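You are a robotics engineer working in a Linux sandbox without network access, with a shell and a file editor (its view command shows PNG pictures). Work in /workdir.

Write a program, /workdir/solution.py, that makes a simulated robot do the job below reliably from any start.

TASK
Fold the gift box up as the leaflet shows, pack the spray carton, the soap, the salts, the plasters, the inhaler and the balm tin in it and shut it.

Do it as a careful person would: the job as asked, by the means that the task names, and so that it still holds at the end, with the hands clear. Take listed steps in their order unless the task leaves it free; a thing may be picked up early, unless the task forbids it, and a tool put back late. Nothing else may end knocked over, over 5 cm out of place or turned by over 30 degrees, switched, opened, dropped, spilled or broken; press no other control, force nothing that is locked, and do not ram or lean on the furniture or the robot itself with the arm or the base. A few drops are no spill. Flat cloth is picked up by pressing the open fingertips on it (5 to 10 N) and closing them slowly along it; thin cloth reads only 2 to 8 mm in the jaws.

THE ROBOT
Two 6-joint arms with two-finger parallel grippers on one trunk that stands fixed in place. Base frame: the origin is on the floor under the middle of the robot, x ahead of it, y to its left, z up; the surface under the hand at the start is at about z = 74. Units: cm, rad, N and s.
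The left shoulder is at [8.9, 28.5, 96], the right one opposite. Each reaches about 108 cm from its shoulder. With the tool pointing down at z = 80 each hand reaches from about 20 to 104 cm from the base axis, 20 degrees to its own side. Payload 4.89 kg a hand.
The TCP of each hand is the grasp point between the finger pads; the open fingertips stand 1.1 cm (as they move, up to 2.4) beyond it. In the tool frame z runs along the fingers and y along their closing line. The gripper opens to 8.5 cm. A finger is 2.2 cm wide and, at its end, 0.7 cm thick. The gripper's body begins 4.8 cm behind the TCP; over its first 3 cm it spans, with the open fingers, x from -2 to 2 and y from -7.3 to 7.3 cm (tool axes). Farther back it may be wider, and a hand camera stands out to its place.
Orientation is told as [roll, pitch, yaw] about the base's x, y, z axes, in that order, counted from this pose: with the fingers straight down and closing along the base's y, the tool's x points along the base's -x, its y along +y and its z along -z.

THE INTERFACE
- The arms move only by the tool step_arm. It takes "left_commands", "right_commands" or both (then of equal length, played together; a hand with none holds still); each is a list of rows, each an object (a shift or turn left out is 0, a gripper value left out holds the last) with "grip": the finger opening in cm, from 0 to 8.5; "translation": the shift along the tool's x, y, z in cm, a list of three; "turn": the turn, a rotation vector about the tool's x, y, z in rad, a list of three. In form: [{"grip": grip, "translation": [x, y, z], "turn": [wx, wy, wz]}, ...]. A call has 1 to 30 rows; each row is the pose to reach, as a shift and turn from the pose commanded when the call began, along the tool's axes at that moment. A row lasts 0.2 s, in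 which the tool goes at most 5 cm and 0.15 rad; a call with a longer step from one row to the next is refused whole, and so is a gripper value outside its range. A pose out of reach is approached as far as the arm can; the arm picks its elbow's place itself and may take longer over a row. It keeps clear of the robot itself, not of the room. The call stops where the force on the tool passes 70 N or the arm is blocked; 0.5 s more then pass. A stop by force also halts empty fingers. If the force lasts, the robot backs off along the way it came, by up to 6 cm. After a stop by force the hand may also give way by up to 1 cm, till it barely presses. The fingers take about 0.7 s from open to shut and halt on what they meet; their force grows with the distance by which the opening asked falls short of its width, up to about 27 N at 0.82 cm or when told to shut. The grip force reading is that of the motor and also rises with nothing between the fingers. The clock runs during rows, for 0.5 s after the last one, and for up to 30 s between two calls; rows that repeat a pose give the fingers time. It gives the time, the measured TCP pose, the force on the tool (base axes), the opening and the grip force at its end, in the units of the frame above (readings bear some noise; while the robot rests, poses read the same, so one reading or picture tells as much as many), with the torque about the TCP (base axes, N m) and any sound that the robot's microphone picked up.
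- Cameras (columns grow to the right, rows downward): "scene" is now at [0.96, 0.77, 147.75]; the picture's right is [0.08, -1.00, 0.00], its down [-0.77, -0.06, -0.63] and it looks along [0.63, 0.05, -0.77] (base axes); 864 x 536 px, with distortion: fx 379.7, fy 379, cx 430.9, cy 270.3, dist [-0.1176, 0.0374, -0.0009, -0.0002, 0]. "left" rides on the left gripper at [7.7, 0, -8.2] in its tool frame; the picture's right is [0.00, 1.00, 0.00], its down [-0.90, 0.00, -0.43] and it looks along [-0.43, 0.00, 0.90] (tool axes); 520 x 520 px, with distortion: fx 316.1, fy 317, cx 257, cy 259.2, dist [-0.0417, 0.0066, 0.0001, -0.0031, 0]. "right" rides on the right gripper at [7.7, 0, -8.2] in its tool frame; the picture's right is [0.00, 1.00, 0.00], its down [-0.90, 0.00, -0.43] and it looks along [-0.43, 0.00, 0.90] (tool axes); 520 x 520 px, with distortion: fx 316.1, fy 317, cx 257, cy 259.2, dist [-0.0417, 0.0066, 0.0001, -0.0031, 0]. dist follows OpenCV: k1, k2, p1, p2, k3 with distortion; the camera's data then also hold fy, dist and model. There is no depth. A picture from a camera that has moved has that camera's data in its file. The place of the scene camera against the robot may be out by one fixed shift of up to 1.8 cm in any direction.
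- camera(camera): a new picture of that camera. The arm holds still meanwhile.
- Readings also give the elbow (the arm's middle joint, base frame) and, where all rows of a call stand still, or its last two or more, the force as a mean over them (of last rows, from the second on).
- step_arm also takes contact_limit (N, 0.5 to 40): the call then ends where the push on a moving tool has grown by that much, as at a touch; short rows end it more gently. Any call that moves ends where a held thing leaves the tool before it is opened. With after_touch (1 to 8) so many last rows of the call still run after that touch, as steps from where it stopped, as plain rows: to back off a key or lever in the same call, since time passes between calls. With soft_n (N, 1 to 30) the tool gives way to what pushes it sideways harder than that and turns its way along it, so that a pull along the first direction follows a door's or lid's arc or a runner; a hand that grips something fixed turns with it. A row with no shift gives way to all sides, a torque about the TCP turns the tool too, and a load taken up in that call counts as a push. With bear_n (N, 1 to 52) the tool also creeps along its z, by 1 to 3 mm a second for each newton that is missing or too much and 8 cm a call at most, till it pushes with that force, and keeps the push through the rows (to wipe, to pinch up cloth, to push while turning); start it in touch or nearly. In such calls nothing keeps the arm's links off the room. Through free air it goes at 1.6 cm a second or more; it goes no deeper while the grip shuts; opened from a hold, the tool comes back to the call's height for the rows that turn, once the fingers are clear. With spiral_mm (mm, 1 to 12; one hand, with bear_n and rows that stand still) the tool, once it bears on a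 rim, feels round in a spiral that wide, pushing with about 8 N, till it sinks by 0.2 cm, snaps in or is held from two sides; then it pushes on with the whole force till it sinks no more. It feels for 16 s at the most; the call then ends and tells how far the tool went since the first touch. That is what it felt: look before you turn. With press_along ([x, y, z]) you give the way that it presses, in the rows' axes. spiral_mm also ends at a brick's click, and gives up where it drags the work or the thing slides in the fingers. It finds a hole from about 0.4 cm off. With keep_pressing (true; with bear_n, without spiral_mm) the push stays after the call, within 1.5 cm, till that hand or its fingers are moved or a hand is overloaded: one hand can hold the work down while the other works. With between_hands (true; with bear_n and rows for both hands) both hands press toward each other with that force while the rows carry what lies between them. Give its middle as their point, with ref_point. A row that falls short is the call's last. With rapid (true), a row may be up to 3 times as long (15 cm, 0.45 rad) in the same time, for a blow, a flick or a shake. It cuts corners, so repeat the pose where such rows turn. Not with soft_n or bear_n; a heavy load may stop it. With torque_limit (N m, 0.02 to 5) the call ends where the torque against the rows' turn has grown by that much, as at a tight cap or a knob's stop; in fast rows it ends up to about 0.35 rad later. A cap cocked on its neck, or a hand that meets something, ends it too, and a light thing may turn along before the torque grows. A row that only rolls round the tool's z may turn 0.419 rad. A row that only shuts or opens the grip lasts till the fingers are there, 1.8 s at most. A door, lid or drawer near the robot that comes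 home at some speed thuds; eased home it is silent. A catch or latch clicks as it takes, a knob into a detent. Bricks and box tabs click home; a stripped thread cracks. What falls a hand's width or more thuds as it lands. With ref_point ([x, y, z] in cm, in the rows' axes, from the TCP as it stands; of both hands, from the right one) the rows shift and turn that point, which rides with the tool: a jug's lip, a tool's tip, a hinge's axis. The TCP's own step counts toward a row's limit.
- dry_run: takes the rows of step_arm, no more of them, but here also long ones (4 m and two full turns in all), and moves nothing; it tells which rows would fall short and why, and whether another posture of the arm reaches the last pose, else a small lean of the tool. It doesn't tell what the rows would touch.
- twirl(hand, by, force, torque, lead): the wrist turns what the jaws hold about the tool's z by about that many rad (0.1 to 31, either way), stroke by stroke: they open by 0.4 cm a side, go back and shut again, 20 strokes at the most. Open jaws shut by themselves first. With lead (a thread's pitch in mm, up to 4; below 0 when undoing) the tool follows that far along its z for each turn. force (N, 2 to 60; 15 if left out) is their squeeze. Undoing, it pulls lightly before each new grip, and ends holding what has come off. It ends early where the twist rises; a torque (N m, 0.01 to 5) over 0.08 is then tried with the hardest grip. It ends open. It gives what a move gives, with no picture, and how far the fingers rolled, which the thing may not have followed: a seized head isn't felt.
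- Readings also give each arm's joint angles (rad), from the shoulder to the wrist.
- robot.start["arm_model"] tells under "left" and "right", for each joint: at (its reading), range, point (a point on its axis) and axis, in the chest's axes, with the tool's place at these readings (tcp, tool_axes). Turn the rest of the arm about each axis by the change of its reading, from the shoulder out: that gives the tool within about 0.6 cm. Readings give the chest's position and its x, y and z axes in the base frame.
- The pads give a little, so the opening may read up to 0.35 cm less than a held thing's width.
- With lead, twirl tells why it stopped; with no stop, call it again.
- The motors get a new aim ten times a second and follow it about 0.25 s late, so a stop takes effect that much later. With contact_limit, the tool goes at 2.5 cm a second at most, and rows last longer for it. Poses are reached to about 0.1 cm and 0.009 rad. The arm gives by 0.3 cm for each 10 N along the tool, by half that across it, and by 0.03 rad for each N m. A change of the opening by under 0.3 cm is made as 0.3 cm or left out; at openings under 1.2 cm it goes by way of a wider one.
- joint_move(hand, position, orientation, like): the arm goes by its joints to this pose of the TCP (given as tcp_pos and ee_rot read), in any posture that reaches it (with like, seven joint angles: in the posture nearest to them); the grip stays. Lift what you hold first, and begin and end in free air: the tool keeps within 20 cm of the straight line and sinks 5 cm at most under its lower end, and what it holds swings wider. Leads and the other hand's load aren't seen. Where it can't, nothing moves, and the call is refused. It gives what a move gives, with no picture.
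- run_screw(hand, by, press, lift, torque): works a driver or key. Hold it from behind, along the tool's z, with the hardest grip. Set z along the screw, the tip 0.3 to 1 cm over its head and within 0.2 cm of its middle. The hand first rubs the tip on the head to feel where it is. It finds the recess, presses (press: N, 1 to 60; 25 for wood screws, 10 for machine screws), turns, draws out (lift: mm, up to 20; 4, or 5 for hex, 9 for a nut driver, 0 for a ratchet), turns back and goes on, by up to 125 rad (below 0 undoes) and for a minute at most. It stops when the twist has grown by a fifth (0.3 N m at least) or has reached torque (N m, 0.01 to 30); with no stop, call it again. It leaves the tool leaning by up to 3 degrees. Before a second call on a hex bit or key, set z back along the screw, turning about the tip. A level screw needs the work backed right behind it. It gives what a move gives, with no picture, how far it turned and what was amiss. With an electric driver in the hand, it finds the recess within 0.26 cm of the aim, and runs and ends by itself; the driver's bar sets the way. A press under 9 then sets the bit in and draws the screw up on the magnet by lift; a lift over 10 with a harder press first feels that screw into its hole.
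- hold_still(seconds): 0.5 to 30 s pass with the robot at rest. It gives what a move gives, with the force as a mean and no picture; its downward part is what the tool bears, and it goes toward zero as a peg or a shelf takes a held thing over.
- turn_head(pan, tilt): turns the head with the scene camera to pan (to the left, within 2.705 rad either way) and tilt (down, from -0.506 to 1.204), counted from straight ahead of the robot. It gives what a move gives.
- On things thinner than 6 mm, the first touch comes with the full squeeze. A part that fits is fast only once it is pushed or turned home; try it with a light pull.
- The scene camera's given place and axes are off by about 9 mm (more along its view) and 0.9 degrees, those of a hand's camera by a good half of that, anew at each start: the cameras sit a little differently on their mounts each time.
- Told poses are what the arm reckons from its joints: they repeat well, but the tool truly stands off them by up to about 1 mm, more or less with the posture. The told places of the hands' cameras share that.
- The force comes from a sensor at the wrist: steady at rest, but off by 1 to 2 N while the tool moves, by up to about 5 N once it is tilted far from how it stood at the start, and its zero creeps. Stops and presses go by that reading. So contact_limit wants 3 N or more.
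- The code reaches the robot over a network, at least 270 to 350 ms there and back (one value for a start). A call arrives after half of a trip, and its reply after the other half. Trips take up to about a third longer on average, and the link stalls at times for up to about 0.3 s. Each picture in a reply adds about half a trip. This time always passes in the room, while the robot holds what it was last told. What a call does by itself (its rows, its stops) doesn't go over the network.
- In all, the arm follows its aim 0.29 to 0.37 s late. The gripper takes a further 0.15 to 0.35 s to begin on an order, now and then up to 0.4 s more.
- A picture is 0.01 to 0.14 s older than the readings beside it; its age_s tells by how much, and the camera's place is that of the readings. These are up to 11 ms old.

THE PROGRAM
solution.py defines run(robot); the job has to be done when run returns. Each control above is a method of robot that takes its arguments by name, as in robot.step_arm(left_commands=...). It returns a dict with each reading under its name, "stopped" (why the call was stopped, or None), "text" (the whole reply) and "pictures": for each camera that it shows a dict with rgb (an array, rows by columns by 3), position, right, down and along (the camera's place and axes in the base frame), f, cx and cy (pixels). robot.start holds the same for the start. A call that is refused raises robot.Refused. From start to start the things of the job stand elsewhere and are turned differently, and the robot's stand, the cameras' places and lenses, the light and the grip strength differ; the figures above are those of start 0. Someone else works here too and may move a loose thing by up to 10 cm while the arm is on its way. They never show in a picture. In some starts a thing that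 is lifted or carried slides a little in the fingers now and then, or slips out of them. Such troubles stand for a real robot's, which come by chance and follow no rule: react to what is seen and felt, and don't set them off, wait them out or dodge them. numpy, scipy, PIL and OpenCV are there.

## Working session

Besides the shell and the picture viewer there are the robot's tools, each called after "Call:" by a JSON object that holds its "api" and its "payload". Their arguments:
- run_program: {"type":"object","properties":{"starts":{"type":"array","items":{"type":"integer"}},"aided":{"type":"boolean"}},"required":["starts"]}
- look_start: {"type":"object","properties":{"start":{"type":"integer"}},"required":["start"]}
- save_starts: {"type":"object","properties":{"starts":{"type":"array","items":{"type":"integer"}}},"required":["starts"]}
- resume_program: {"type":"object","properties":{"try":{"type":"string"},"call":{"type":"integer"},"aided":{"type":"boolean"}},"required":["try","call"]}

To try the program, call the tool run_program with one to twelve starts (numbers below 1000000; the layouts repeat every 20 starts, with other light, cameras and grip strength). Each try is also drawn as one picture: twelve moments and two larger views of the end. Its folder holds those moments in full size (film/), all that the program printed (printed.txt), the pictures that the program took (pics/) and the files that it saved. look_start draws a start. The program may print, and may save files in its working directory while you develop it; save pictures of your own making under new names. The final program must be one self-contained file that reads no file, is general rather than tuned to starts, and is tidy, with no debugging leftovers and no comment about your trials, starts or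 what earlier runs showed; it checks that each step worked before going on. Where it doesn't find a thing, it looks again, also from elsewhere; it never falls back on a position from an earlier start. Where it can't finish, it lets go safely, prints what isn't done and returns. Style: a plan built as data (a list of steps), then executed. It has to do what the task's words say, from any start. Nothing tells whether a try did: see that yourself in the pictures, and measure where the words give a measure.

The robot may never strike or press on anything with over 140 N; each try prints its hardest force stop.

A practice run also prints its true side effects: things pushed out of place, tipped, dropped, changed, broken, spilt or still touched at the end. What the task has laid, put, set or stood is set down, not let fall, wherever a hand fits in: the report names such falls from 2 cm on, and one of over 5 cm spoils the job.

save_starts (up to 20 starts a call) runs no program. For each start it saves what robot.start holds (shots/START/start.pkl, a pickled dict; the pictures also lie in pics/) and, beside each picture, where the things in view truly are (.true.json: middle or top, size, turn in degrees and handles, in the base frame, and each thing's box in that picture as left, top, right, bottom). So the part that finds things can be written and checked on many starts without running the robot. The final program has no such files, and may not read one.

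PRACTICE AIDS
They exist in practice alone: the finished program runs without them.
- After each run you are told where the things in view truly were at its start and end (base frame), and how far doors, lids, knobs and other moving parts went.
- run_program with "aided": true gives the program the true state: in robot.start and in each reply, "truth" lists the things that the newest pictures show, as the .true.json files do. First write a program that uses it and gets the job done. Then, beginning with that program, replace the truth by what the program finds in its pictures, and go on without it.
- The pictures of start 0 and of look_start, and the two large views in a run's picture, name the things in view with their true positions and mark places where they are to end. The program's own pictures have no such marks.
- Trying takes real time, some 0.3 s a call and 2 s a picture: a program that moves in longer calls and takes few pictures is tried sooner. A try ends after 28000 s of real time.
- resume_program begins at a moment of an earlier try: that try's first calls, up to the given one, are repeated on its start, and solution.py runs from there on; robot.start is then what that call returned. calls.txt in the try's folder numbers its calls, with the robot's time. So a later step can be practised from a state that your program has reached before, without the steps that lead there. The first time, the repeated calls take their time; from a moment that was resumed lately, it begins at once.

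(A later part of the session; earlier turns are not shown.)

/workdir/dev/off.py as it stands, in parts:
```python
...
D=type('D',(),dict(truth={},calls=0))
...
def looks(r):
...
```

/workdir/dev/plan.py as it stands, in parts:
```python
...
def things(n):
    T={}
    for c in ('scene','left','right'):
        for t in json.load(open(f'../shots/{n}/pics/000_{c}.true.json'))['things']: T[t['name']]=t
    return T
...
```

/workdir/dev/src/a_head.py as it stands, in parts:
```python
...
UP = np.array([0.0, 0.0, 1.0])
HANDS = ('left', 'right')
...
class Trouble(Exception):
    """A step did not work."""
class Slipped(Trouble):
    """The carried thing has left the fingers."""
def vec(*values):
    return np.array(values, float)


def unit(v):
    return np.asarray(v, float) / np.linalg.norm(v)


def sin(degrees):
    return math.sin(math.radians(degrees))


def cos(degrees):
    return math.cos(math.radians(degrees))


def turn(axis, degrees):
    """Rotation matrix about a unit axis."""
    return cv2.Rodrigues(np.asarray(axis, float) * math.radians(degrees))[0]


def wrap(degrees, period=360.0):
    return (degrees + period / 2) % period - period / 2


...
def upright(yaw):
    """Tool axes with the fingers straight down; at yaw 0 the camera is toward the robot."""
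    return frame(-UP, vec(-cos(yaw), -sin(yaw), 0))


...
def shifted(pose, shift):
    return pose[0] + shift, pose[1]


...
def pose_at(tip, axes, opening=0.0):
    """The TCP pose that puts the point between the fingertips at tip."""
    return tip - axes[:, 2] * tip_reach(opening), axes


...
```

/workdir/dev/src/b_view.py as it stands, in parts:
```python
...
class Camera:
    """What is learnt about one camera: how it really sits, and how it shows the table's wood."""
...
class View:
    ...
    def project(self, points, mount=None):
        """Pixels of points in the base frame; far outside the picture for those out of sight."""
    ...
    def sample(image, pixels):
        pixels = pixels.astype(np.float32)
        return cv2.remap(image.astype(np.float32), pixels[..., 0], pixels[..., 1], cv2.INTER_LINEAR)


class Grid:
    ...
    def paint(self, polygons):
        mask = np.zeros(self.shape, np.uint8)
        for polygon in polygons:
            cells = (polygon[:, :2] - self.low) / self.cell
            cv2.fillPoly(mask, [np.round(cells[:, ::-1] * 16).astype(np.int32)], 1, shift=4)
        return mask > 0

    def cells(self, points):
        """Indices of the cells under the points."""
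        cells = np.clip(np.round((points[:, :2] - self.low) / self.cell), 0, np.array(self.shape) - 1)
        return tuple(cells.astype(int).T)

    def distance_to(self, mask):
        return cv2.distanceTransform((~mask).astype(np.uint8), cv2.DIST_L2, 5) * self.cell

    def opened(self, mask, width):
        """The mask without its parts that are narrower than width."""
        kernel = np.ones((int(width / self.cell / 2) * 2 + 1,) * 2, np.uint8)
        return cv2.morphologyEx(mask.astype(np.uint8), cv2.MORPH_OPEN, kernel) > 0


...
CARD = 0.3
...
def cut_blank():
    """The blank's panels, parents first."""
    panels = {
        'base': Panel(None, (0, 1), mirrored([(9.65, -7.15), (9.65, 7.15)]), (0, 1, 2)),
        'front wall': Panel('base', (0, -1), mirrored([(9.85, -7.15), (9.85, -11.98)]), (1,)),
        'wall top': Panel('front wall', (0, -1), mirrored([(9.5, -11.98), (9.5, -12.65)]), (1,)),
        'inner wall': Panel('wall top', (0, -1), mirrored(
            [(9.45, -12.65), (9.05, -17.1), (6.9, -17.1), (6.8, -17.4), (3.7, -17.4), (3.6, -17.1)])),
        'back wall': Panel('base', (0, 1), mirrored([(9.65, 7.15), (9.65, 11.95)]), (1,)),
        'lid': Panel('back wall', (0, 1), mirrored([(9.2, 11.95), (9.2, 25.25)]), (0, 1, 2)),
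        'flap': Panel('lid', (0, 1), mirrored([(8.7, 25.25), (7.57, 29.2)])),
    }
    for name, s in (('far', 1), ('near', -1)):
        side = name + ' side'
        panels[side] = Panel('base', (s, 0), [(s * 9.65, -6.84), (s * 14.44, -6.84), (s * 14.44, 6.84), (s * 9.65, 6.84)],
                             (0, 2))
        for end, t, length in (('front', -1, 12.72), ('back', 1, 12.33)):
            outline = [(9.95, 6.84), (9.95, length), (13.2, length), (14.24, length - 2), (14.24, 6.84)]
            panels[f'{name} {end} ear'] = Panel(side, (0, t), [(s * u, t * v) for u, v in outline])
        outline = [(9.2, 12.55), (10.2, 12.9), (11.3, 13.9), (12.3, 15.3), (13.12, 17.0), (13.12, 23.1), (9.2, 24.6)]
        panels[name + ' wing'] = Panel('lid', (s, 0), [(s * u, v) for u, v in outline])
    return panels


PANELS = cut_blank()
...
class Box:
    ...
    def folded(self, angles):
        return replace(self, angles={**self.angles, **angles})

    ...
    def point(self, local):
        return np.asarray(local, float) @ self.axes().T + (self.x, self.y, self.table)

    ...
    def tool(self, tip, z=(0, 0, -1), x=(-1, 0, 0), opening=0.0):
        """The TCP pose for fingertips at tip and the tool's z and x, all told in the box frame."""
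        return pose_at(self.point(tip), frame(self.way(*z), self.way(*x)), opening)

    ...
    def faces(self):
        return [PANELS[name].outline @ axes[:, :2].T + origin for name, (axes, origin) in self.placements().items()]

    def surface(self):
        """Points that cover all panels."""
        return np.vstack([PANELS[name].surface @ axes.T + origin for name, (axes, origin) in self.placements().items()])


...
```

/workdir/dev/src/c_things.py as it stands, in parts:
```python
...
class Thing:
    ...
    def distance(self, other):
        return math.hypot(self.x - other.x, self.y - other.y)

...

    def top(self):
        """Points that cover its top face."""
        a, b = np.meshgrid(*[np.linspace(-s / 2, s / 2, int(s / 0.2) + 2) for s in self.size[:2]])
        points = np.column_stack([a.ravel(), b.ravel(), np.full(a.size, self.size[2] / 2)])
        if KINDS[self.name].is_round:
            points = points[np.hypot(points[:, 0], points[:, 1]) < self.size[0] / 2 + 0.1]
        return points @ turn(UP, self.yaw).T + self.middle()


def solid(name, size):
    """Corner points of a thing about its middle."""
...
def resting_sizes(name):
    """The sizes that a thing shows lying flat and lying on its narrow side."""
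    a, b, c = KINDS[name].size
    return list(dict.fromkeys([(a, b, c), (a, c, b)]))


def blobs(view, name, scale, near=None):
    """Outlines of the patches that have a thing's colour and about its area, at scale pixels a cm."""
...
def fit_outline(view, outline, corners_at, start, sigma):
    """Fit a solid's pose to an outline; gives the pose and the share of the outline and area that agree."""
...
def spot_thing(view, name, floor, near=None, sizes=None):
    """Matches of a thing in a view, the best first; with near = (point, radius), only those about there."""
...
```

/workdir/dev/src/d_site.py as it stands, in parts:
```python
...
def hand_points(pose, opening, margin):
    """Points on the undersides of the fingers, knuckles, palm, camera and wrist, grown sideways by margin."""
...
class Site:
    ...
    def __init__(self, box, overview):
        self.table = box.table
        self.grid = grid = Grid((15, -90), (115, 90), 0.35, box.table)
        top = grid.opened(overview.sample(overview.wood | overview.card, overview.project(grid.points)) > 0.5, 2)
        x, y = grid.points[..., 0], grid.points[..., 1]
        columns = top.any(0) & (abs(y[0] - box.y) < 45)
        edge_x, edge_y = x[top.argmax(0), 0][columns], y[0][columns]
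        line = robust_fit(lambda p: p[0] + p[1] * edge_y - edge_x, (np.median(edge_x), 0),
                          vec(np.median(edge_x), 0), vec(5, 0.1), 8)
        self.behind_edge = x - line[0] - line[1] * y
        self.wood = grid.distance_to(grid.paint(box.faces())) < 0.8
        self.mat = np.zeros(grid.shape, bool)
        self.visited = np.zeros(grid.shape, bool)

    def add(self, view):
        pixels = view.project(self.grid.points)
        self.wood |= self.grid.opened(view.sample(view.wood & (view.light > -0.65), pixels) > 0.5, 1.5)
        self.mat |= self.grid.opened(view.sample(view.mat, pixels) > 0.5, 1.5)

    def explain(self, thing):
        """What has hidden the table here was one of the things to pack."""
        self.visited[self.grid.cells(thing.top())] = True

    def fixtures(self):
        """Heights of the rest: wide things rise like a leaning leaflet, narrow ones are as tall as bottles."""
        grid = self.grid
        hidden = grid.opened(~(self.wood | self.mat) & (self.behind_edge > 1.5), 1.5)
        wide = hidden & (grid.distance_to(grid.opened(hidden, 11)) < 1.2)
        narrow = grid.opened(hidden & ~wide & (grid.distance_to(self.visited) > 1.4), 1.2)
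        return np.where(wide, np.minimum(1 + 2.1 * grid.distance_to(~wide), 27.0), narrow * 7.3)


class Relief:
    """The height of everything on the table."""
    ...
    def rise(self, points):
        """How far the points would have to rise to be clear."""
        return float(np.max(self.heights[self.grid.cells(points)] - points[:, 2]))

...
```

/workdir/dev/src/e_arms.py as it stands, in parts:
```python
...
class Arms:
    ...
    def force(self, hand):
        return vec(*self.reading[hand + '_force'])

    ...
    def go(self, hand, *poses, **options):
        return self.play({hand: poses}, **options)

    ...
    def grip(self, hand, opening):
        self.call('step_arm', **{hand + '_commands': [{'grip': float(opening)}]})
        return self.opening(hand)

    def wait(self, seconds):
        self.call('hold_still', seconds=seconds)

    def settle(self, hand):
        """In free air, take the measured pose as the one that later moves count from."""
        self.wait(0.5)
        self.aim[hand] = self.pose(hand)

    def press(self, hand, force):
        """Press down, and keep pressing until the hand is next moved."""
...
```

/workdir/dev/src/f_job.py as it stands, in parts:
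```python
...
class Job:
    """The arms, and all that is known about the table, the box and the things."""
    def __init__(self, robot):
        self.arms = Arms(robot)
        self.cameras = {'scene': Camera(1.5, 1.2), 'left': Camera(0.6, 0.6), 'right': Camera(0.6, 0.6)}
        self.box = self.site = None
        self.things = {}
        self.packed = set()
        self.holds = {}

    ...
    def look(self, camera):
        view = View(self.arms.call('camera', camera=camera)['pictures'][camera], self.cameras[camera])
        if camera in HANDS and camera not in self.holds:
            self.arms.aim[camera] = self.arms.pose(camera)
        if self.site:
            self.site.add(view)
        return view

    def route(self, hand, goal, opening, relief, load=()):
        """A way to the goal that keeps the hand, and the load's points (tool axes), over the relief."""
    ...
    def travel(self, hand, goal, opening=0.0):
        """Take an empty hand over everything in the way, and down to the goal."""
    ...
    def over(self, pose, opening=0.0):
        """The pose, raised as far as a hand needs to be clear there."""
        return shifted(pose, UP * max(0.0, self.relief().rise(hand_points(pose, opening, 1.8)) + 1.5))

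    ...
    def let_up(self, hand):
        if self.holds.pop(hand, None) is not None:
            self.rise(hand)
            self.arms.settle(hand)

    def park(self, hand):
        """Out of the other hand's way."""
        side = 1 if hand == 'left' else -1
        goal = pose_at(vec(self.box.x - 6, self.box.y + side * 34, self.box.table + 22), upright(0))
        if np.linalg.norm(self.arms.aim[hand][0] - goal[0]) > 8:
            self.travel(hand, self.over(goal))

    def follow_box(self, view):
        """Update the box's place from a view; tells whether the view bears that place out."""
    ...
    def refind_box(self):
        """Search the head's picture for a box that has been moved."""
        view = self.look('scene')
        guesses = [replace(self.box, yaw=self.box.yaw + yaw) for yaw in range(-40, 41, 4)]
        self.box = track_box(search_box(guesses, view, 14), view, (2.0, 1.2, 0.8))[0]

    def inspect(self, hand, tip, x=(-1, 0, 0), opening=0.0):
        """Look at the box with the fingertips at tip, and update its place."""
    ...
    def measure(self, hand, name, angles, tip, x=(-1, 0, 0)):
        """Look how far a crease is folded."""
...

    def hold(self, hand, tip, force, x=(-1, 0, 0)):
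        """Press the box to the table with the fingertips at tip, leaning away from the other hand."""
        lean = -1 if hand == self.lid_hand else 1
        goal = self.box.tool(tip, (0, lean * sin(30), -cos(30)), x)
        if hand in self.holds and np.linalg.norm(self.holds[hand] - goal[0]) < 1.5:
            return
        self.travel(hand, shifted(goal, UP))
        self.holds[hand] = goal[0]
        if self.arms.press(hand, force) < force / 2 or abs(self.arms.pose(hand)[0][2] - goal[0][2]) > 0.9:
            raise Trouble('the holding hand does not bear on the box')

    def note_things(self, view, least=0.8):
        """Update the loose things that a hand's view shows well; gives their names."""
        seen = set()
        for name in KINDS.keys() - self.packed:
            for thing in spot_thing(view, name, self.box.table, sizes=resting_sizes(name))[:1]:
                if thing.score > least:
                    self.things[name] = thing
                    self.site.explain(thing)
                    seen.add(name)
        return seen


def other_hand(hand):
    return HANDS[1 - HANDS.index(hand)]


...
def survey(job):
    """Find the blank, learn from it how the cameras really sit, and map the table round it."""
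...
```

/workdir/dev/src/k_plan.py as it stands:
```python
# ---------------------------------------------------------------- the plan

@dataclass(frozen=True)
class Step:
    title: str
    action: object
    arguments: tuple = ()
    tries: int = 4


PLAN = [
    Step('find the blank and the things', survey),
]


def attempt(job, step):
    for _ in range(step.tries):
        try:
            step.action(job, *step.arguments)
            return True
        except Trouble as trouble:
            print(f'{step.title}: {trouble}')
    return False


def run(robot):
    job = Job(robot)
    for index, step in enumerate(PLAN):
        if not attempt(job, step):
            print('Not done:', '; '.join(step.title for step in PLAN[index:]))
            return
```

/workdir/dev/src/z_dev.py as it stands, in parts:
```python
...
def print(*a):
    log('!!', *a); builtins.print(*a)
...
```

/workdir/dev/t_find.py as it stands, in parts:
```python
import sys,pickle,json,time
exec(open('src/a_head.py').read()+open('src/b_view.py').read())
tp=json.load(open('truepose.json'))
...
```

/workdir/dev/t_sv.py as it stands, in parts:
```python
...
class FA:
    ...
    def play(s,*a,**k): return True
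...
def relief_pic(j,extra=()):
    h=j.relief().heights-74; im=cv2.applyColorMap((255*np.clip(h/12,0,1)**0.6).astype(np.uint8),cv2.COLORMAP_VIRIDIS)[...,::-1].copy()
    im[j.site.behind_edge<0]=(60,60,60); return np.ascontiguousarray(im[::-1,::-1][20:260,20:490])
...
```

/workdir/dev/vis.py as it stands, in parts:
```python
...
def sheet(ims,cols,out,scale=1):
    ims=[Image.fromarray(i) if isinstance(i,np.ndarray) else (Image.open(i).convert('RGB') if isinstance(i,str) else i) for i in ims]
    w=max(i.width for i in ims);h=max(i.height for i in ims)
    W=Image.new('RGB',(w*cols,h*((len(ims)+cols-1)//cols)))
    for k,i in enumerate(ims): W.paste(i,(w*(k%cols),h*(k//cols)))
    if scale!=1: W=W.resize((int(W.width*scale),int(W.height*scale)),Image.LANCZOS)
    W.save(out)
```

```bash
cd /workdir/dev; python3 - <<'E'
p='src/d_site.py'; s=open(p).read()
a=s.index("        top = grid.opened"); b=s.index("        x, y = grid.points")
s=s[:a]+'''        self.middle = vec(box.x, box.y)
        lit = overview.wood & (overview.light > -0.4) | overview.card
        top = grid.joined(grid.opened(overview.sample(lit, overview.project(grid.points)) > 0.5, 3), self.middle)
'''+s[b:]
s=s.replace("""        hidden = grid.opened(~(self.wood | self.mat) & (self.behind_edge > 1.5), 1.5)
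""","""        bare = grid.joined(self.wood | (grid.distance_to(self.mat) < 2.8) | (self.behind_edge < 2.5), self.middle)
        hidden = grid.opened(~bare, 1.5)
""")
s=s.replace("self.mat |= self.grid.opened(view.sample(view.mat, pixels) > 0.5, 1.5)","self.mat |= self.grid.opened(view.sample(view.mat, pixels) > 0.5, 2.2)")
open(p,'w').write(s)
p='src/b_view.py'; s=open(p).read()
s=s.replace('''    def opened(self, mask, width):''','''    def joined(self, mask, point):
        """The part of the mask that hangs together with a point."""
        labels = cv2.connectedComponents(mask.astype(np.uint8))[1]
        return mask & (labels == labels[self.cells(point[None])])

    def opened(self, mask, width):''')
open(p,'w').write(s)
p='src/c_things.py'; s=open(p).read()
s=s.replace('''    def top(self):''','''    def blocks(self, points):
        local = (points - self.middle()) @ turn(UP, self.yaw)
        return bool(np.any(np.all(abs(local[:, :2]) < np.divide(self.size[:2], 2), 1)
                           & (local[:, 2] < self.size[2] / 2 + 0.4)))

    def top(self):''')
open(p,'w').write(s)
p='src/f_job.py'; s=open(p).read()
a=s.index("    def hold(self"); b=s.index("    def note_things")
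s=s[:a]+'''    def is_holding(self, hand, tip):
        return hand in self.holds and np.linalg.norm(self.holds[hand] - self.box.point(tip)) < 1.5

    def hold(self, hand, tip, force, x=(-1, 0, 0)):
        """Press the box to the table with the fingertips at tip, leaning away from the other hand."""
        if self.is_holding(hand, tip):
            return
        self.park(other_hand(hand))
        self.inspect(hand, (2, tip[1], 16))
        lean = -1 if hand == self.lid_hand else 1
        goal = self.box.tool(tip, (0, lean * sin(30), -cos(30)), x)
        self.travel(hand, shifted(goal, UP * 0.9))
        self.holds[hand] = self.box.point(tip)
        if self.arms.press(hand, force) < force / 2 or abs(self.arms.pose(hand)[0][2] - goal[0][2]) > 0.9:
            raise Trouble('the holding hand does not bear on the box')

'''+s[b:]
open(p,'w').write(s)
E
cat > src/g_carry.py <<'E'
# ---------------------------------------------------------------- picking and placing

ACROSS, BY_ENDS = 0, 90


@dataclass
class Grasp:
    """How a hand takes a thing: ACROSS its width or BY_ENDS."""
    way: int
    width: float
    opening: float
    pose: tuple
    margin: float


@dataclass
class Load:
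    """A thing in a hand: how far its middle is along the tool's x and z, and how far it has tipped."""
    hand: str
    thing: Thing
    grasp: Grasp
    seat: np.ndarray

    def corners(self, seat=None):
        x, z, pitch = self.seat if seat is None else seat
        shape = solid(self.thing.name, self.thing.size) @ turn(UP, self.grasp.way).T
        return shape @ turn((0, 1, 0), pitch).T + (x, 0, z)

    def pose(self, point, yaw):
        """The tool's pose that brings the thing's underside to a point."""
        axes = upright(yaw)
        return point - axes @ (self.seat[0], 0, self.corners()[:, 2].max()), axes


def nearer_hand(job, thing):
    return 'left' if thing.y > job.box.y else 'right'


def places_to_look(job, name):
    """Where a thing was last seen, then what looks like it from the head, then the table round the box."""
    if name in job.things:
        yield job.things[name].middle()
    for hand in HANDS:
        job.park(hand)
    for thing in spot_thing(job.look('scene'), name, job.box.table, sizes=resting_sizes(name))[:3]:
        if thing.score > 0.4:
            yield thing.middle()
    for side in (1, -1):
        for x, y in ((-4, 10), (-12, 32), (6, 32), (22, 32)):
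            yield vec(job.box.x + x, job.box.y + side * y, job.box.table)


def find_thing(job, name):
    """See a thing from close by; gives the hand that looked at it."""
    for place in places_to_look(job, name):
        hand = 'left' if place[1] > job.box.y else 'right'
        job.park(other_hand(hand))
        for yaw, back, height in ((0, 2, 17), (35 if hand == 'right' else -35, -3, 15)):
            tip = vec(place[0] + back * cos(yaw), place[1] + back * sin(yaw), job.box.table + height)
            job.travel(hand, job.over(pose_at(tip, upright(yaw), 6.0), 6.0), 6.0)
            if name in job.note_things(job.look(hand)):
                return hand
    job.things.pop(name, None)
    raise Trouble(f'the {name} is not to be seen')


def best_grasp(job, thing, ways):
    """The roomiest grasp of those that close in one of the given ways."""
    relief, options = job.relief(without=thing.name), []
    length, width, height = thing.size
    tip = vec(thing.x, thing.y, thing.floor + max(0.6, height - (1.1 if height < 3 else 0.95)))
    for way in ways:
        span = width if way == ACROSS else length
        yaws = range(-90, 91, 15) if length == width else wrap(thing.yaw + way, 180) + vec(-180, 0, 180)
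        for yaw in [yaw for yaw in yaws if abs(yaw) <= 125 and span < 7.5]:
            pose = pose_at(tip, upright(yaw), span)
            for opening in (min(span + 2.0, 8.5), span + 1.0):
                margin = relief.margin(pose, opening)
                merit = min(margin, 0.8) + 0.2 * (opening - span) - 0.001 * abs(yaw) - 0.01 * span
                options.append((merit, Grasp(way, span, opening, pose, margin)))
    return max(options, key=lambda option: option[0])[1]


def check_load(job, load):
    if abs(job.arms.opening(load.hand) - load.grasp.width + 0.15) > 0.45:
        raise Slipped(f'the {load.thing.name} is not in the fingers')


def pick_up(job, hand, name, ways):
    """Take a thing that has just been found, looking once more from right above it."""
    arms = job.arms
    for _ in range(4):
        thing = job.things[name]
        grasp = best_grasp(job, thing, ways)
        job.travel(hand, job.over(shifted(grasp.pose, UP * 7), grasp.opening), grasp.opening)
        matches = spot_thing(job.look(hand), name, thing.floor, (thing.middle(), 12), [thing.size])
        if not matches or matches[0].score < 0.6:
            raise Trouble(f'the {name} is no longer where it was seen')
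        job.things[name] = matches[0]
        job.site.explain(matches[0])
        if matches[0].distance(thing) < 1.2:
            break
    thing = job.things[name]
    grasp = best_grasp(job, thing, ways)
    if grasp.margin < 0:
        raise Trouble(f'there is no room for the fingers round the {name}')
    job.travel(hand, shifted(grasp.pose, UP * 3), grasp.opening)
    if arms.go(hand, grasp.pose, step=0.5, touch=6):
        raise Trouble(f'the fingers meet something above the {name}')
    arms.grip(hand, grasp.width - 0.95)
    load = Load(hand, thing, grasp, vec(0, grasp.pose[0][2] - thing.middle()[2], 0))
    if abs(arms.opening(hand) - grasp.width + 0.15) > 0.45:
        arms.grip(hand, grasp.opening)
        raise Trouble(f'the fingers have not closed on the {name}')
    job.load, arms.carrying = load, True
    arms.shift(hand, UP * 3, step=1.0)
    check_load(job, load)
    return load


def carry(job, load, point, yaw):
    """Bring the load over a point, low but clear of everything, and see how it now sits in the fingers."""
    arms, hand, name = job.arms, load.hand, load.thing.name
    underside = np.vstack([load.corners() + (dx, dy, 0) for dx in (-1.5, 0, 1.5) for dy in (-1.5, 0, 1.5)])
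    way = job.route(hand, load.pose(point, yaw), load.grasp.width, job.relief(without=name), underside)
    try:
        arms.go(hand, *way, way[-1], way[-1], step=3.0)
    finally:
        place = arms.tip(hand)
        job.things[name] = replace(load.thing, x=place[0], y=place[1])
    view = job.look(hand)
    check_load(job, load)
    place, axes = arms.pose(hand)
    middle = place + axes @ (load.seat[0], 0, load.seat[1])
    scale = view.focal[0] / np.linalg.norm(middle - view.pose()[0])
    fits = [fit_outline(view, outline, lambda seat: load.corners(seat) @ axes.T + place, load.seat, vec(0.6, 0.3, 8))
            for outline in blobs(view, name, scale, (view.project(middle), 3))]
    seat, score = max(fits, key=lambda fit: fit[1], default=(load.seat, 0))
    if score > 0.5:
        load.seat = seat
    return view


def set_down(job, load, point, yaw, spare):
    """Lower the load until it stands, and let go; tells whether it came down as far as the point."""
    arms, hand, pose = job.arms, load.hand, load.pose(point, yaw)
    start = arms.aim[hand]
    arms.go(hand, (vec(*pose[0][:2], start[0][2]), pose[1]), step=1.0)
    touched = arms.go(hand, shifted(pose, -UP * 0.9), step=0.4, touch=4)
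    check_load(job, load)
    if touched and arms.pose(hand)[0][2] > pose[0][2] + 1.0:
        arms.go(hand, start, step=1.5)
        return False
    job.load, arms.carrying = None, False
    arms.grip(hand, min(load.grasp.width + spare, 8.5))
    job.things[load.thing.name] = replace(load.thing, x=point[0], y=point[1], yaw=yaw + load.grasp.way, floor=point[2])
    arms.shift(hand, UP * 2.5, UP * 8, step=1.5)
    return True


def free_spot(job, thing):
    """A place on the table near a thing, with room for the fingers and well away from the box."""
    site, grid = job.site, job.site.grid
    table = grid.joined(site.wood | (grid.distance_to(site.visited) < 1.4), site.middle) & (site.behind_edge > 0)
    room = grid.distance_to(~table | (job.relief(without=thing.name).heights > site.table + 0.1))
    room = np.minimum(room, grid.distance_to(grid.paint(replace(job.box, angles={}).faces())) - 5)
    merit = np.minimum(room, thing.size[0] / 2 + 5) - 0.05 * np.linalg.norm(grid.points - thing.middle(), axis=2)
    merit[(grid.points[..., 0] > 88) | (abs(grid.points[..., 1]) > 60)] = -np.inf
    return grid.points[np.unravel_index(merit.argmax(), merit.shape)]


def lay_aside(job, load):
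    """Set the load down on a free part of the table."""
    spot = free_spot(job, load.thing)
    carry(job, load, spot + UP * 3, 0)
    if not set_down(job, load, spot, 0, 2.0):
        raise Trouble(f'the {load.thing.name} does not come down on the table')
    job.site.explain(job.things[load.thing.name])


def move_aside(job, name, neighbours_too=True):
    """Move a thing to where there is room, after the neighbour that leaves none for the fingers."""
    hand = find_thing(job, name)
    thing = job.things[name]
    if neighbours_too and best_grasp(job, thing, (ACROSS, BY_ENDS)).margin < 0.25:
        near = [other for other in job.things.values() if 0 < other.distance(thing) < 10]
        if near:
            move_aside(job, min(near, key=thing.distance).name, False)
            hand = find_thing(job, name)
    lay_aside(job, pick_up(job, hand, name, (ACROSS, BY_ENDS)))


def clear_away(job, points):
    """Move aside the things that reach to the points; tells whether there were any."""
    names = [name for name, thing in job.things.items() if name not in job.packed and thing.blocks(points)]
    for name in names:
        move_aside(job, name)
    return bool(names)


def pack(job, name, spot, lengthwise, way):
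    """Put a thing at its spot in the box; lengthwise is the way of its length from the box's u."""
    hand = find_thing(job, name)
    if best_grasp(job, job.things[name], (way,)).margin < 0.25:
        move_aside(job, name)
        hand = find_thing(job, name)
    load = pick_up(job, hand, name, (way,))
    twist = job.box.lid_side * ((lengthwise + way) % 180)
    for _ in range(3):
        view = carry(job, load, job.box.point((*spot, 7.0)), job.box.yaw + twist)
        if abs(load.seat[0]) > 0.9 or abs(load.seat[2]) > 12:
            raise Trouble(f'the {name} has slid in the fingers')
        if not job.follow_box(view):
            job.refind_box()
        elif set_down(job, load, job.box.point((*spot, CARD)), job.box.yaw + twist, 0.7):
            job.packed.add(name)
            return
    raise Trouble(f'the {name} does not go down into its place')


E
cat > src/h_fold.py <<'E'
# ---------------------------------------------------------------- folding

FINGER = 1.1
ON_BASE_FRONT, ON_BASE_BACK, ON_LID, ON_RIM = (0, -3.5, 0.4), (0, 3.5, 0.4), (0, 16.5, 0.4), (0, -7.1, 5.15)
TO_FRONT = (0, -1, 0)


@dataclass(frozen=True)
class Edge:
    """A free edge of the blank, and the point of the crease about which it is bent up."""
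    name: str
    hinge: tuple
    depth: float
    preload: float

    @property
    def outward(self):
        return PANELS[self.name].outward

    @property
    def x(self):
        return self.outward if self.outward[1] else vec(-1, 0, 0)

    def tip(self, reach, z):
        """Where the fingertips are when their side is reach out from the crease."""
        return vec(*self.hinge, z) + self.outward * (reach + FINGER)

    def pose(self, box, reach, z):
        return box.tool(self.tip(reach, z), x=self.x)

    def room(self, box, margin):
        """The points that the hand needs free to lift this edge."""
        return hand_points(self.pose(box, self.depth + 0.6, 0.05), 0, margin)


EDGES = {edge.name: edge for edge in (
    Edge('near side', (-9.65, 0), 4.78, 14), Edge('far side', (9.65, 0), 4.78, 14),
    Edge('near wing', (-9.2, 19), 3.94, 18), Edge('far wing', (9.2, 19), 3.94, 18),
    Edge('inner wall', (0, -12.3), 4.85, 15), Edge('flap', (0, 25.25), 3.95, 17))}


def roomy_place(job):
    """The nearest place for the blank at which the leaflet and bottles leave the fingers room at its edges."""
    fixtures, options = Relief(job.site), []
    shifts = [vec(-back, side, 0) for back in np.arange(0, 6.1, 0.5) for side in np.arange(-3, 3.1, 1.5)]
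    for margin in (1.0, 0.6, 0.2):
        points = np.vstack([edge.room(job.box, margin) for edge in EDGES.values()])
        options = [shift for shift in shifts if fixtures.rise(points + shift) < 0]
        if options:
            return min(options, key=np.linalg.norm)
    raise Trouble('there is no room round the blank')


def make_room(job):
    """Move things away from the blank's edges, and slide the blank clear of what has to stay."""
    arms, shift = job.arms, roomy_place(job)
    slide = np.linalg.norm(shift) > 0
    shift = shift + unit(shift) * 0.3 if slide else shift
    needed = [edge.room(job.box, 1.2) + shift for edge in EDGES.values()]
    needed += [job.box.surface() + shift * share for share in (0.5, 1, 1 + 1 / np.linalg.norm(shift))] if slide else []
    clear_away(job, np.vstack(needed))
    if slide:
        spots = {job.front_hand: -7, job.lid_hand: 21}
        job.park(job.lid_hand)
        for hand, v in spots.items():
            job.inspect(hand, (2, v, 14))
        down = {hand: job.box.tool((0, v, CARD - 0.3)) for hand, v in spots.items()}
        arms.play({hand: [shifted(pose, UP * 1.5)] for hand, pose in down.items()})
        arms.play({hand: [pose, pose, shifted(pose, shift), shifted(pose, shift)] for hand, pose in down.items()}, 0.4)
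        arms.play({hand: [shifted(pose, shift + UP * 12)] for hand, pose in down.items()})
        job.box = replace(job.box, x=job.box.x + shift[0], y=job.box.y + shift[1])
        for hand, v in spots.items():
            job.inspect(hand, (2, v, 14))
        if np.linalg.norm(roomy_place(job)) > 0.6:
            raise Trouble('the blank has not slid far enough')


def get_ready(job, hand, holding, tip, x=(-1, 0, 0), edge=None):
    """One hand holds the box down; the other, which is to work, looks at it from above tip."""
    for _ in range(3):
        job.hold(other_hand(hand), holding, 42)
        view = job.inspect(hand, (tip[0], tip[1], 12), x)
        if edge:
            job.note_things(view)
            clear_away(job, edge.room(job.box, 0.5))
        if job.is_holding(other_hand(hand), holding) and job.arms.tip(hand)[2] > job.box.table + 11:
            return
    raise Trouble('the box does not stay in place')


def lift_edge(job, hand, edge, top):
    """Start a crease: the finger pushes the edge toward it, hard enough to grip, and rises on an arc."""
    arms, box, depth = job.arms, job.box, edge.depth
    outward = box.way(*edge.outward)
    arms.go(hand, edge.pose(box, depth + 0.55, 9), edge.pose(box, depth + 0.55, 3.6))
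    if arms.go(hand, edge.pose(box, depth + 0.55, 0.55), step=0.5, touch=8):
        raise Trouble(f'something is in the way beside the {edge.name}')
    unloaded = arms.force(hand)
    reach, reached = depth - edge.preload * 0.045, 0
    way = [edge.pose(box, r, -0.25) for r in (depth + 0.55, depth + 0.55, depth, reach, reach, reach)]
    for angle in (25 / depth, 75 / depth, (75 / depth + top) / 2, top):
        way += [edge.pose(box, reach * cos(a) + 0.15 * sin(a), reach * sin(a) - 0.05)
                for a in np.linspace(reached, angle, 4)[1:]]
        arms.go(hand, *way)
        push = (arms.force(hand) - unloaded) @ (outward * cos(angle) + UP * sin(angle))
        if push < 2:
            break
        reach -= np.clip((edge.preload - push) * 0.04, -0.3, 0.3)
        way, reached = [], angle
    arms.shift(hand, outward * 1.5, outward * (depth + 0.6 - reach * cos(angle)))
    if push < 2:
        raise Trouble(f'the finger has slipped off the {edge.name}')


def bend(job, name, holding, overbend, dwell, least):
    """Bend a flat panel well past its place, so that it springs back to least degrees or more."""
    arms, hand, edge = job.arms, job.lid_hand, EDGES[name]
    depth, lever = edge.depth, edge.depth * 0.75
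    get_ready(job, hand, holding, edge.tip(depth, 0), edge.x, edge)
    box = job.box
    if box.angles.get(name, 0) < 14:
        lift_edge(job, hand, edge, 46)
    else:
        arms.go(hand, edge.pose(box, depth + 0.6, 9))

    def on_face(a):
        return edge.pose(box, lever * cos(a) + 0.15 * sin(a), 0.15 + lever * sin(a) - 0.15 * cos(a))

    on_edge = [edge.pose(box, depth * cos(a) + 0.15 * sin(a) - 0.2, max(0.25, depth * sin(a) - depth + lever))
               for a in range(15, 91, 10)]
    arms.go(hand, edge.pose(box, depth + 0.6, 0.25))
    arms.go(hand, *on_edge, *map(on_face, np.linspace(95, overbend, 6)), step=1.2)
    arms.wait(dwell)
    arms.go(hand, *map(on_face, np.linspace(overbend, overbend * 0.5 - 3, 6)[1:]))
    job.box = box.folded({name: overbend * 0.56})
    job.rise(hand)
    if job.measure(hand, name, np.arange(0, 121, 3), edge.tip(0, 12), edge.x) < least:
        raise Trouble(f'the {name} has sprung back too far')


def swing_ear(job, name):
    """Swing an ear of a standing side inward, well past its place."""
    arms = job.arms
    su, sv = (1 if 'far' in name else -1), (1 if 'back' in name else -1)
    hand, holding = (job.lid_hand, ON_BASE_FRONT) if sv > 0 else (job.front_hand, ON_BASE_BACK)

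    def tip(a):
        along, behind = vec(-su * sin(a), sv * cos(a), 0), vec(su * cos(a), sv * sin(a), 0)
        return vec(su * 9.8, sv * 6.84, 1.6) + along * 3.9 + behind * (0.15 + FINGER * abs(cos(a)) + 1.2 * abs(sin(a)))

    get_ready(job, hand, holding, tip(-35))
    box = job.box
    arms.go(hand, box.tool(tip(-35) + UP * 7), box.tool(tip(-35)))
    arms.go(hand, *[box.tool(tip(a)) for a in np.linspace(-35, 151, 18)[1:]])
    arms.wait(12)
    arms.go(hand, *[box.tool(tip(a)) for a in (136, 121, 106, 85, 75)], box.tool(tip(75) + UP * 10))
    job.box = box.folded({name: 87})
    if job.measure(hand, name, np.arange(0, 111, 5), (su * 7.5 + 4, sv * 11, 12)) < 65:
        raise Trouble(f'the {name} has sprung back too far')


def square_side(job, name):
    """Push a side upright again, so that its ear fits behind the front wall."""
    arms, hand, su = job.arms, job.front_hand, (1 if 'far' in name else -1)
    get_ready(job, hand, ON_BASE_BACK, (su * 13, -4))
    way = [job.box.tool((su * u, -4, z)) for u, z in ((13, 8.5), (13, 3.6), (10.7, 3.6), (10.7, 3.6), (12.5, 3.6))]
    arms.go(hand, *way, step=1.5)
    job.rise(hand)
    if job.measure(hand, name, np.arange(60, 106, 2), (su * 11, -4, 12)) < 80:
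        raise Trouble(f'the {name} leans outward')


def raise_front(job):
    """Start the inner wall's creases, then raise the front wall with it."""
    arms, hand, edge = job.arms, job.front_hand, EDGES['inner wall']
    get_ready(job, hand, ON_BASE_BACK, edge.tip(edge.depth, 0), edge.x, edge)
    box = job.box

    def at(out, z):
        return box.tool((0, -7.15 - out - FINGER, z), x=TO_FRONT)

    def on_edge(a):
        radius = np.interp(a, (7, 25), (9.7, 9.4))
        return at(radius * cos(a), radius * sin(a) - 0.95)

    if box.angles.get('front wall', 0) < 10:
        lift_edge(job, hand, edge, 52)
    arms.go(hand, at(10.6, 3), at(10.6, 0.2))
    for first, last in ((7, 30), (30, 50), (50, 75), (75, 103)):
        arms.go(hand, *map(on_edge, np.linspace(first, last, 6)))
    arms.wait(8)
    arms.go(hand, *map(on_edge, (90, 80, 70, 60, 50)), at(8, 8), at(9, 13))
    job.box = box.folded({'front wall': 51, 'wall top': 5, 'inner wall': 13})
    if job.measure(hand, 'front wall', np.arange(0, 91, 3), (0, -15, 15)) < 35:
        raise Trouble('the front wall has not stayed up')


def roll_inner_wall(job):
    """With one finger outside the front wall and one inside, roll the inner wall over and squeeze it home."""
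    arms, hand = job.arms, job.front_hand
    get_ready(job, hand, ON_BASE_BACK, (0, -17))
    box = job.box

    def at(inward, z, opening):
        """The inner finger's pad is inward of the front wall's crease."""
        return box.tool((0, -7.15 + inward - opening / 2, z), opening=opening)

    def on_inner_wall(a):
        along, behind = vec(sin(a), cos(a)), vec(-cos(a), sin(a))
        finger = np.array([(-0.35, 0), (0.35, 0), (0.95, 0.55)])
        contact = vec(-0.35, 4.98) + 4.1 * along + 0.15 * behind
        return at(*(contact - behind * min(finger @ behind)), 4.5)

    arms.go(hand, at(-9, 12, 4.5), at(-9, 7, 4.5), grip=4.5)
    arms.go(hand, *[at(-10 * cos(a) - 0.15 * sin(a) - 1.3, 10 * sin(a) - 1.2, 4.5) for a in range(54, 91, 9)])
    arms.go(hand, *map(on_inner_wall, np.linspace(0, 100, 13)[1:]))
    arms.go(hand, at(3.4, 4.3, 4.5))
    arms.grip(hand, 3.0)
    arms.go(hand, at(2.8, 4.3, 3), at(2.8, 1.7, 3), step=0.4)
    arms.clicks = 0
    for z in (1.7, 1.2, 0.7):
        arms.go(hand, at(2.3, z, 3), step=0.2)
        arms.grip(hand, 1.9)
        arms.grip(hand, 0)
        for _ in range(4):
            arms.wait(1.5)
            if arms.opening(hand) > 1.35:
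                arms.shift(hand, UP * 0.2)
        locked = arms.opening(hand) <= 1.35
        arms.grip(hand, 3.0)
        if locked:
            break
    job.rise(hand)
    job.box = box.folded({'front wall': 90, 'wall top': 82, 'inner wall': 97, 'near side': 89, 'far side': 89})
    if not locked:
        raise Trouble('the inner wall does not close against the front wall')


def click_tabs(job):
    """Press the wall's top until the two tabs are heard to click into the base."""
    arms, hand = job.arms, job.front_hand
    get_ready(job, hand, ON_BASE_BACK, (2, -9))
    for u in (0, 5, -5):
        arms.go(hand, job.box.tool((u, -6.8, 8)), job.box.tool((u, -6.8, 5.8)))
        arms.go(hand, job.box.tool((u, -6.8, 4.6)), step=0.3)
        arms.wait(1)
        job.rise(hand)
        if arms.clicks >= 2:
            return
    raise Trouble('the tabs have not clicked')


def raise_lid(job):
    """Take the lid by its flap and stand it up, which folds the back wall."""
    arms, hand = job.arms, job.lid_hand
    job.hold(job.front_hand, ON_RIM, 15, TO_FRONT)
    job.inspect(hand, (2, 27, 13))
    box = job.box

    def at(a, opening, back=0.0):
        slope = min(a + 57, 132)
        along = vec(0, cos(slope), sin(slope))
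        crease = vec(0, 7.15 + 18.1 * cos(a), 0.15 + 18.1 * sin(a))
        return box.tool(crease + along * (1.6 + back), -along, opening=opening)

    arms.go(hand, at(0, 2.5, 9), at(0, 2.5), grip=2.5)
    arms.grip(hand, 0)
    arms.go(hand, *[at(a, 0.3) for a in np.linspace(0, 88, 19)[1:]])
    arms.wait(5)
    arms.go(hand, *[at(a, 0.3) for a in np.linspace(88, 45, 9)[1:]])
    arms.grip(hand, 3)
    arms.go(hand, at(45, 3, 7))
    job.box = box.folded({'back wall': 50})
    job.let_up(job.front_hand)
    job.park(hand)
    if job.measure(job.front_hand, 'back wall', np.arange(0, 91, 3), (2, 2, 24)) < 30:
        raise Trouble('the back wall has not stayed up')


# ---------------------------------------------------------------- shutting

def on_lid(box, wall, lid):
    """The pose in which the lid hand's fingertips bear on the lid's outside, for these two creases' angles."""
    z, x = vec(0, -sin(30), -cos(30)), vec(0, cos(30), -sin(30))
    slope, lever = wall + lid, np.interp(lid, (0, 60), (12, 10))
    along, behind = vec(0, cos(slope), sin(slope)), vec(0, sin(slope), -cos(slope))
    crease = vec(0, 7.15 + 4.8 * cos(wall), 0.15 + 4.8 * sin(wall)) + 0.15 * behind
    if slope < 60:
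        return box.tool(crease + 13.3 * along + (13.3 - lever) * z + vec(0, -0.15, 0) + FINGER * x, z, x)
    return box.tool(crease + lever * along + FINGER * (x if slope < 150 else behind * abs(x @ behind)), z, x)


def at_front(box, v, z, lean=30):
    """The pose that puts the corner of the front hand's fingertips at v and z, the hand leaning outward."""
    return box.tool(vec(0, v, z) - FINGER * vec(0, cos(lean), sin(lean)), (0, sin(lean), -cos(lean)), TO_FRONT)


def shut(job):
    """One hand lowers the lid; the other keeps the box from sliding and tucks the flap in."""
    arms, front, back = job.arms, job.front_hand, job.lid_hand
    job.hold(front, ON_RIM, 15, TO_FRONT)
    job.inspect(back, (2, 24, 26))
    box = job.box
    start = on_lid(box, 35, 0)
    job.travel(back, shifted(start, box.way(0, 3, 0)))
    arms.go(back, *[on_lid(box, wall, 0) for wall in np.linspace(35, 92, 18)])
    arms.go(back, *[on_lid(box, 90, lid) for lid in np.linspace(0, 52, 11)[1:]])
    job.holds.clear()
    arms.go(front, at_front(box, -6.4, 6.2), at_front(box, -8.6, 6.0), step=1.5)
    arms.settle(front)
    arms.go(front, at_front(box, -8.2, 3.0), at_front(box, -7.3, 3.0), step=1.5)
    arms.go(back, *[on_lid(box, 90, lid) for lid in (56, 60, 64, 67)])
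    arms.go(front, at_front(box, -9.5, 3.0), at_front(box, -10, 7.8, 5), at_front(box, -8.7, 7.8, 5))
    arms.go(front, *[at_front(box, -5.15 + 3.95 * cos(a), 9.71 + 3.95 * sin(a), np.interp(a, (215, 260), (5, 12)))
                     for a in np.linspace(210, 260, 10)])
    lids = np.linspace(67, 80, 7)[1:]
    arms.play({back: [on_lid(box, 90, lid) for lid in lids],
               front: [at_front(box, np.interp(lid, (67, 80), (-5.85, -6.1)), 5.75, 12) for lid in lids]})
    if arms.force(back)[2] > 15:
        raise Trouble('the lid does not go down')
    arms.go(front, at_front(box, -8, 6.2, 12), at_front(box, -9, 6), at_front(box, -8.2, 3.0), at_front(box, -7.4, 3.0))
    for lid in (86, 91, 95):
        arms.go(back, on_lid(box, 90, lid))
        if arms.force(back)[2] > 20:
            break
    arms.wait(2)
    job.rise(back, 14)
    arms.shift(front, box.way(0, -2, 0))
    job.rise(front)
    job.box = box.folded({'back wall': 88, 'lid': 94, 'flap': 86})
    job.park(back)
    if job.measure(front, 'lid', np.arange(40, 98, 2), (2, -10, 16)) < 87:
        raise Trouble('the lid has sprung open')
    job.park(front)


E
python3 - <<'E'
p='/workdir/dev/src/f_job.py'; s=open(p).read()
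s=s.replace("self.box = self.site = None","self.box = self.site = self.load = None")
open(p,'w').write(s)
p='/workdir/dev/src/k_plan.py'; s=open(p).read()
a=s.index("PLAN = [")
s=s[:a]+'''PLAN = [
    Step('find the blank and the things', survey),
    Step('make room round the blank', make_room),
    Step('fold the near side up', bend, ('near side', ON_BASE_FRONT, 153, 15, 75)),
    Step('fold the far side up', bend, ('far side', ON_BASE_FRONT, 153, 15, 75)),
    Step('fold the far back ear in', swing_ear, ('far back ear',)),
    Step('fold the near back ear in', swing_ear, ('near back ear',)),
    Step('fold the near front ear in', swing_ear, ('near front ear',)),
    Step('fold the far front ear in', swing_ear, ('far front ear',)),
    Step('square the far side', square_side, ('far side',)),
    Step('square the near side', square_side, ('near side',)),
    Step('raise the front wall', raise_front),
    Step('roll the inner wall over', roll_inner_wall),
    Step('click the tabs home', click_tabs),
    Step('fold the far wing in', bend, ('far wing', ON_LID, 174, 0.5, 88)),
    Step('fold the near wing in', bend, ('near wing', ON_LID, 174, 0.5, 88)),
    Step('fold the flap in', bend, ('flap', ON_LID, 103, 0.5, 42)),
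    Step('raise the back wall and the lid', raise_lid),
    Step('pack the soap', pack, ('soap', (-1.1, -0.3), 0, ACROSS)),
    Step('pack the balm tin', pack, ('balm tin', (-6.25, -0.4), 0, ACROSS)),
    Step('pack the inhaler', pack, ('inhaler', (-2.3, -4.1), 0, BY_ENDS)),
    Step('pack the plasters', pack, ('plasters', (5.15, -1.4), 0, ACROSS)),
    Step('pack the salts', pack, ('salts', (4.6, 3.2), 90, ACROSS)),
    Step('pack the spray carton', pack, ('spray carton', (-1.9, 3.8), 0, ACROSS)),
    Step('shut the lid', shut),
]


def recover(job):
    """Set down what is carried, and lift both hands clear."""
    try:
        if job.load:
            check_load(job, job.load)
            lay_aside(job, job.load)
    except Trouble as trouble:
        print(trouble)
    job.load, job.arms.carrying = None, False
    for hand in HANDS if job.box else ():
        try:
            job.holds.pop(hand, None)
            job.rise(hand)
            job.arms.settle(hand)
        except Trouble as trouble:
            print(trouble)


def attempt(job, step):
    for _ in range(step.tries):
        try:
            step.action(job, *step.arguments)
            return True
        except Trouble as trouble:
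            print(f'{step.title}: {trouble}')
            recover(job)
    return False


def run(robot):
    job = Job(robot)
    for index, step in enumerate(PLAN):
        if not attempt(job, step):
            print('Not done:', '; '.join(step.title for step in PLAN[index:]))
            return
'''
open(p,'w').write(s)
E
cat > t_room.py <<'E'
from t_sv import *
ims=[]
for r in sys.argv[1:]:
    L=looks(r); j=Job.__new__(Job); j.cameras={'scene': Camera(1.5, 1.2), 'left': Camera(0.6, 0.6), 'right': Camera(0.6, 0.6)}
    j.arms=FA(L); j.things={}; j.packed=set(); j.holds={}; D.truth={}
    survey(j); t=time.time(); sh=roomy_place(j); pts=np.vstack([e.room(j.box,1.2)+sh for e in EDGES.values()])
    im=relief_pic(j); P=lambda p:(int(j.site.grid.shape[1]-1-(p[1]+90)/0.35-20),int(j.site.grid.shape[0]-1-(p[0]-15)/0.35-20))
    for p in pts[pts[:,2]<76]: cv2.circle(im,P(p),0,(255,0,0))
    for k,th in j.things.items():
        if th.blocks(pts): cv2.line(im,P(th.middle()),P(free_spot(j,th)),(255,255,255))
    print(r,sh,[(k[:4],th.blocks(pts),best_grasp(j,th,(BY_ENDS if k=='inhaler' else ACROSS,)).margin) for k,th in j.things.items()],'%.1f'%(time.time()-t))
    ims.append(im)
sheet(ims,3,'/tmp/a.png')
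E
python3 t_room.py 036_start7 036_start2 036_start17 036_start19
```

```text
036_start7 [-0.  0.  0.] [('spra', False, 1.2), ('soap', False, -1.0), ('salt', False, 1.2), ('plas', False, 1.2), ('inha', False, 0.5), ('balm', False, 1.2)] 0.2
036_start2 [-0.  0.  0.] [('spra', False, 1.2), ('soap', False, -1.0), ('salt', False, 0.5), ('plas', False, 1.2), ('inha', False, 1.2), ('balm', False, 1.2)] 0.2
036_start17 [-0.  0.  0.] [('spra', True, 1.2), ('soap', False, 1.2), ('salt', False, 1.2), ('plas', False, 1.2), ('inha', False, -1.0), ('balm', False, -1.0)] 0.2
036_start19 [-0.  0.  0.] [('spra', False, 1.2), ('soap', True, 1.2), ('salt', False, 1.2), ('plas', True, 1.2), ('inha', False, -1.0), ('balm', False, 0.8)] 0.2
```

View /tmp/a.png

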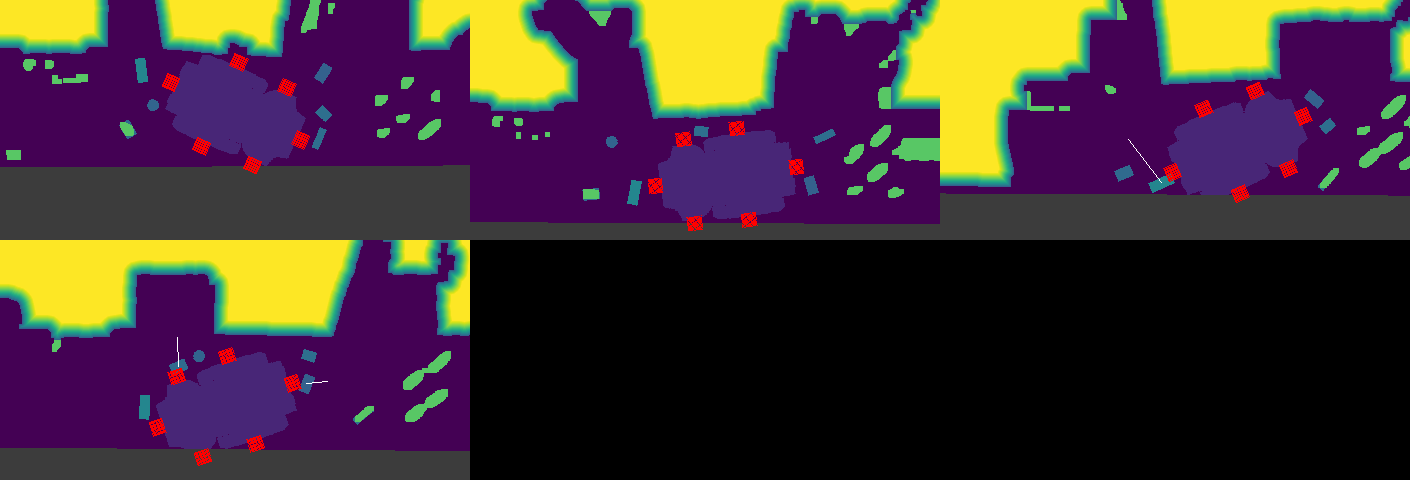

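```bash
cd /workdir/dev; python3 - <<'E'
p='src/d_site.py'; s=open(p).read()
s=s.replace("view.sample(view.wood & (view.light > -0.65), pixels)","view.sample(plain, pixels)").replace("""        pixels = view.project(self.grid.points)
""","""        pixels = view.project(self.grid.points)
        plain = view.wood & (view.red > -0.1) & (view.blue < 0.11) & (view.light > -0.65)
""")
open(p,'w').write(s)
E
python3 t_room.py 036_start7 036_start2 036_start17 | cut -c1-60; ./mk dev
```

```text
036_start7 [-1.5  0.   0. ] [('spra', False, 1.2), ('soap', 
036_start2 [-0.  0.  0.] [('spra', False, 1.2), ('soap', Fal
036_start17 [-0.  0.  0.] [('spra', True, 1.2), ('soap', Fal
```

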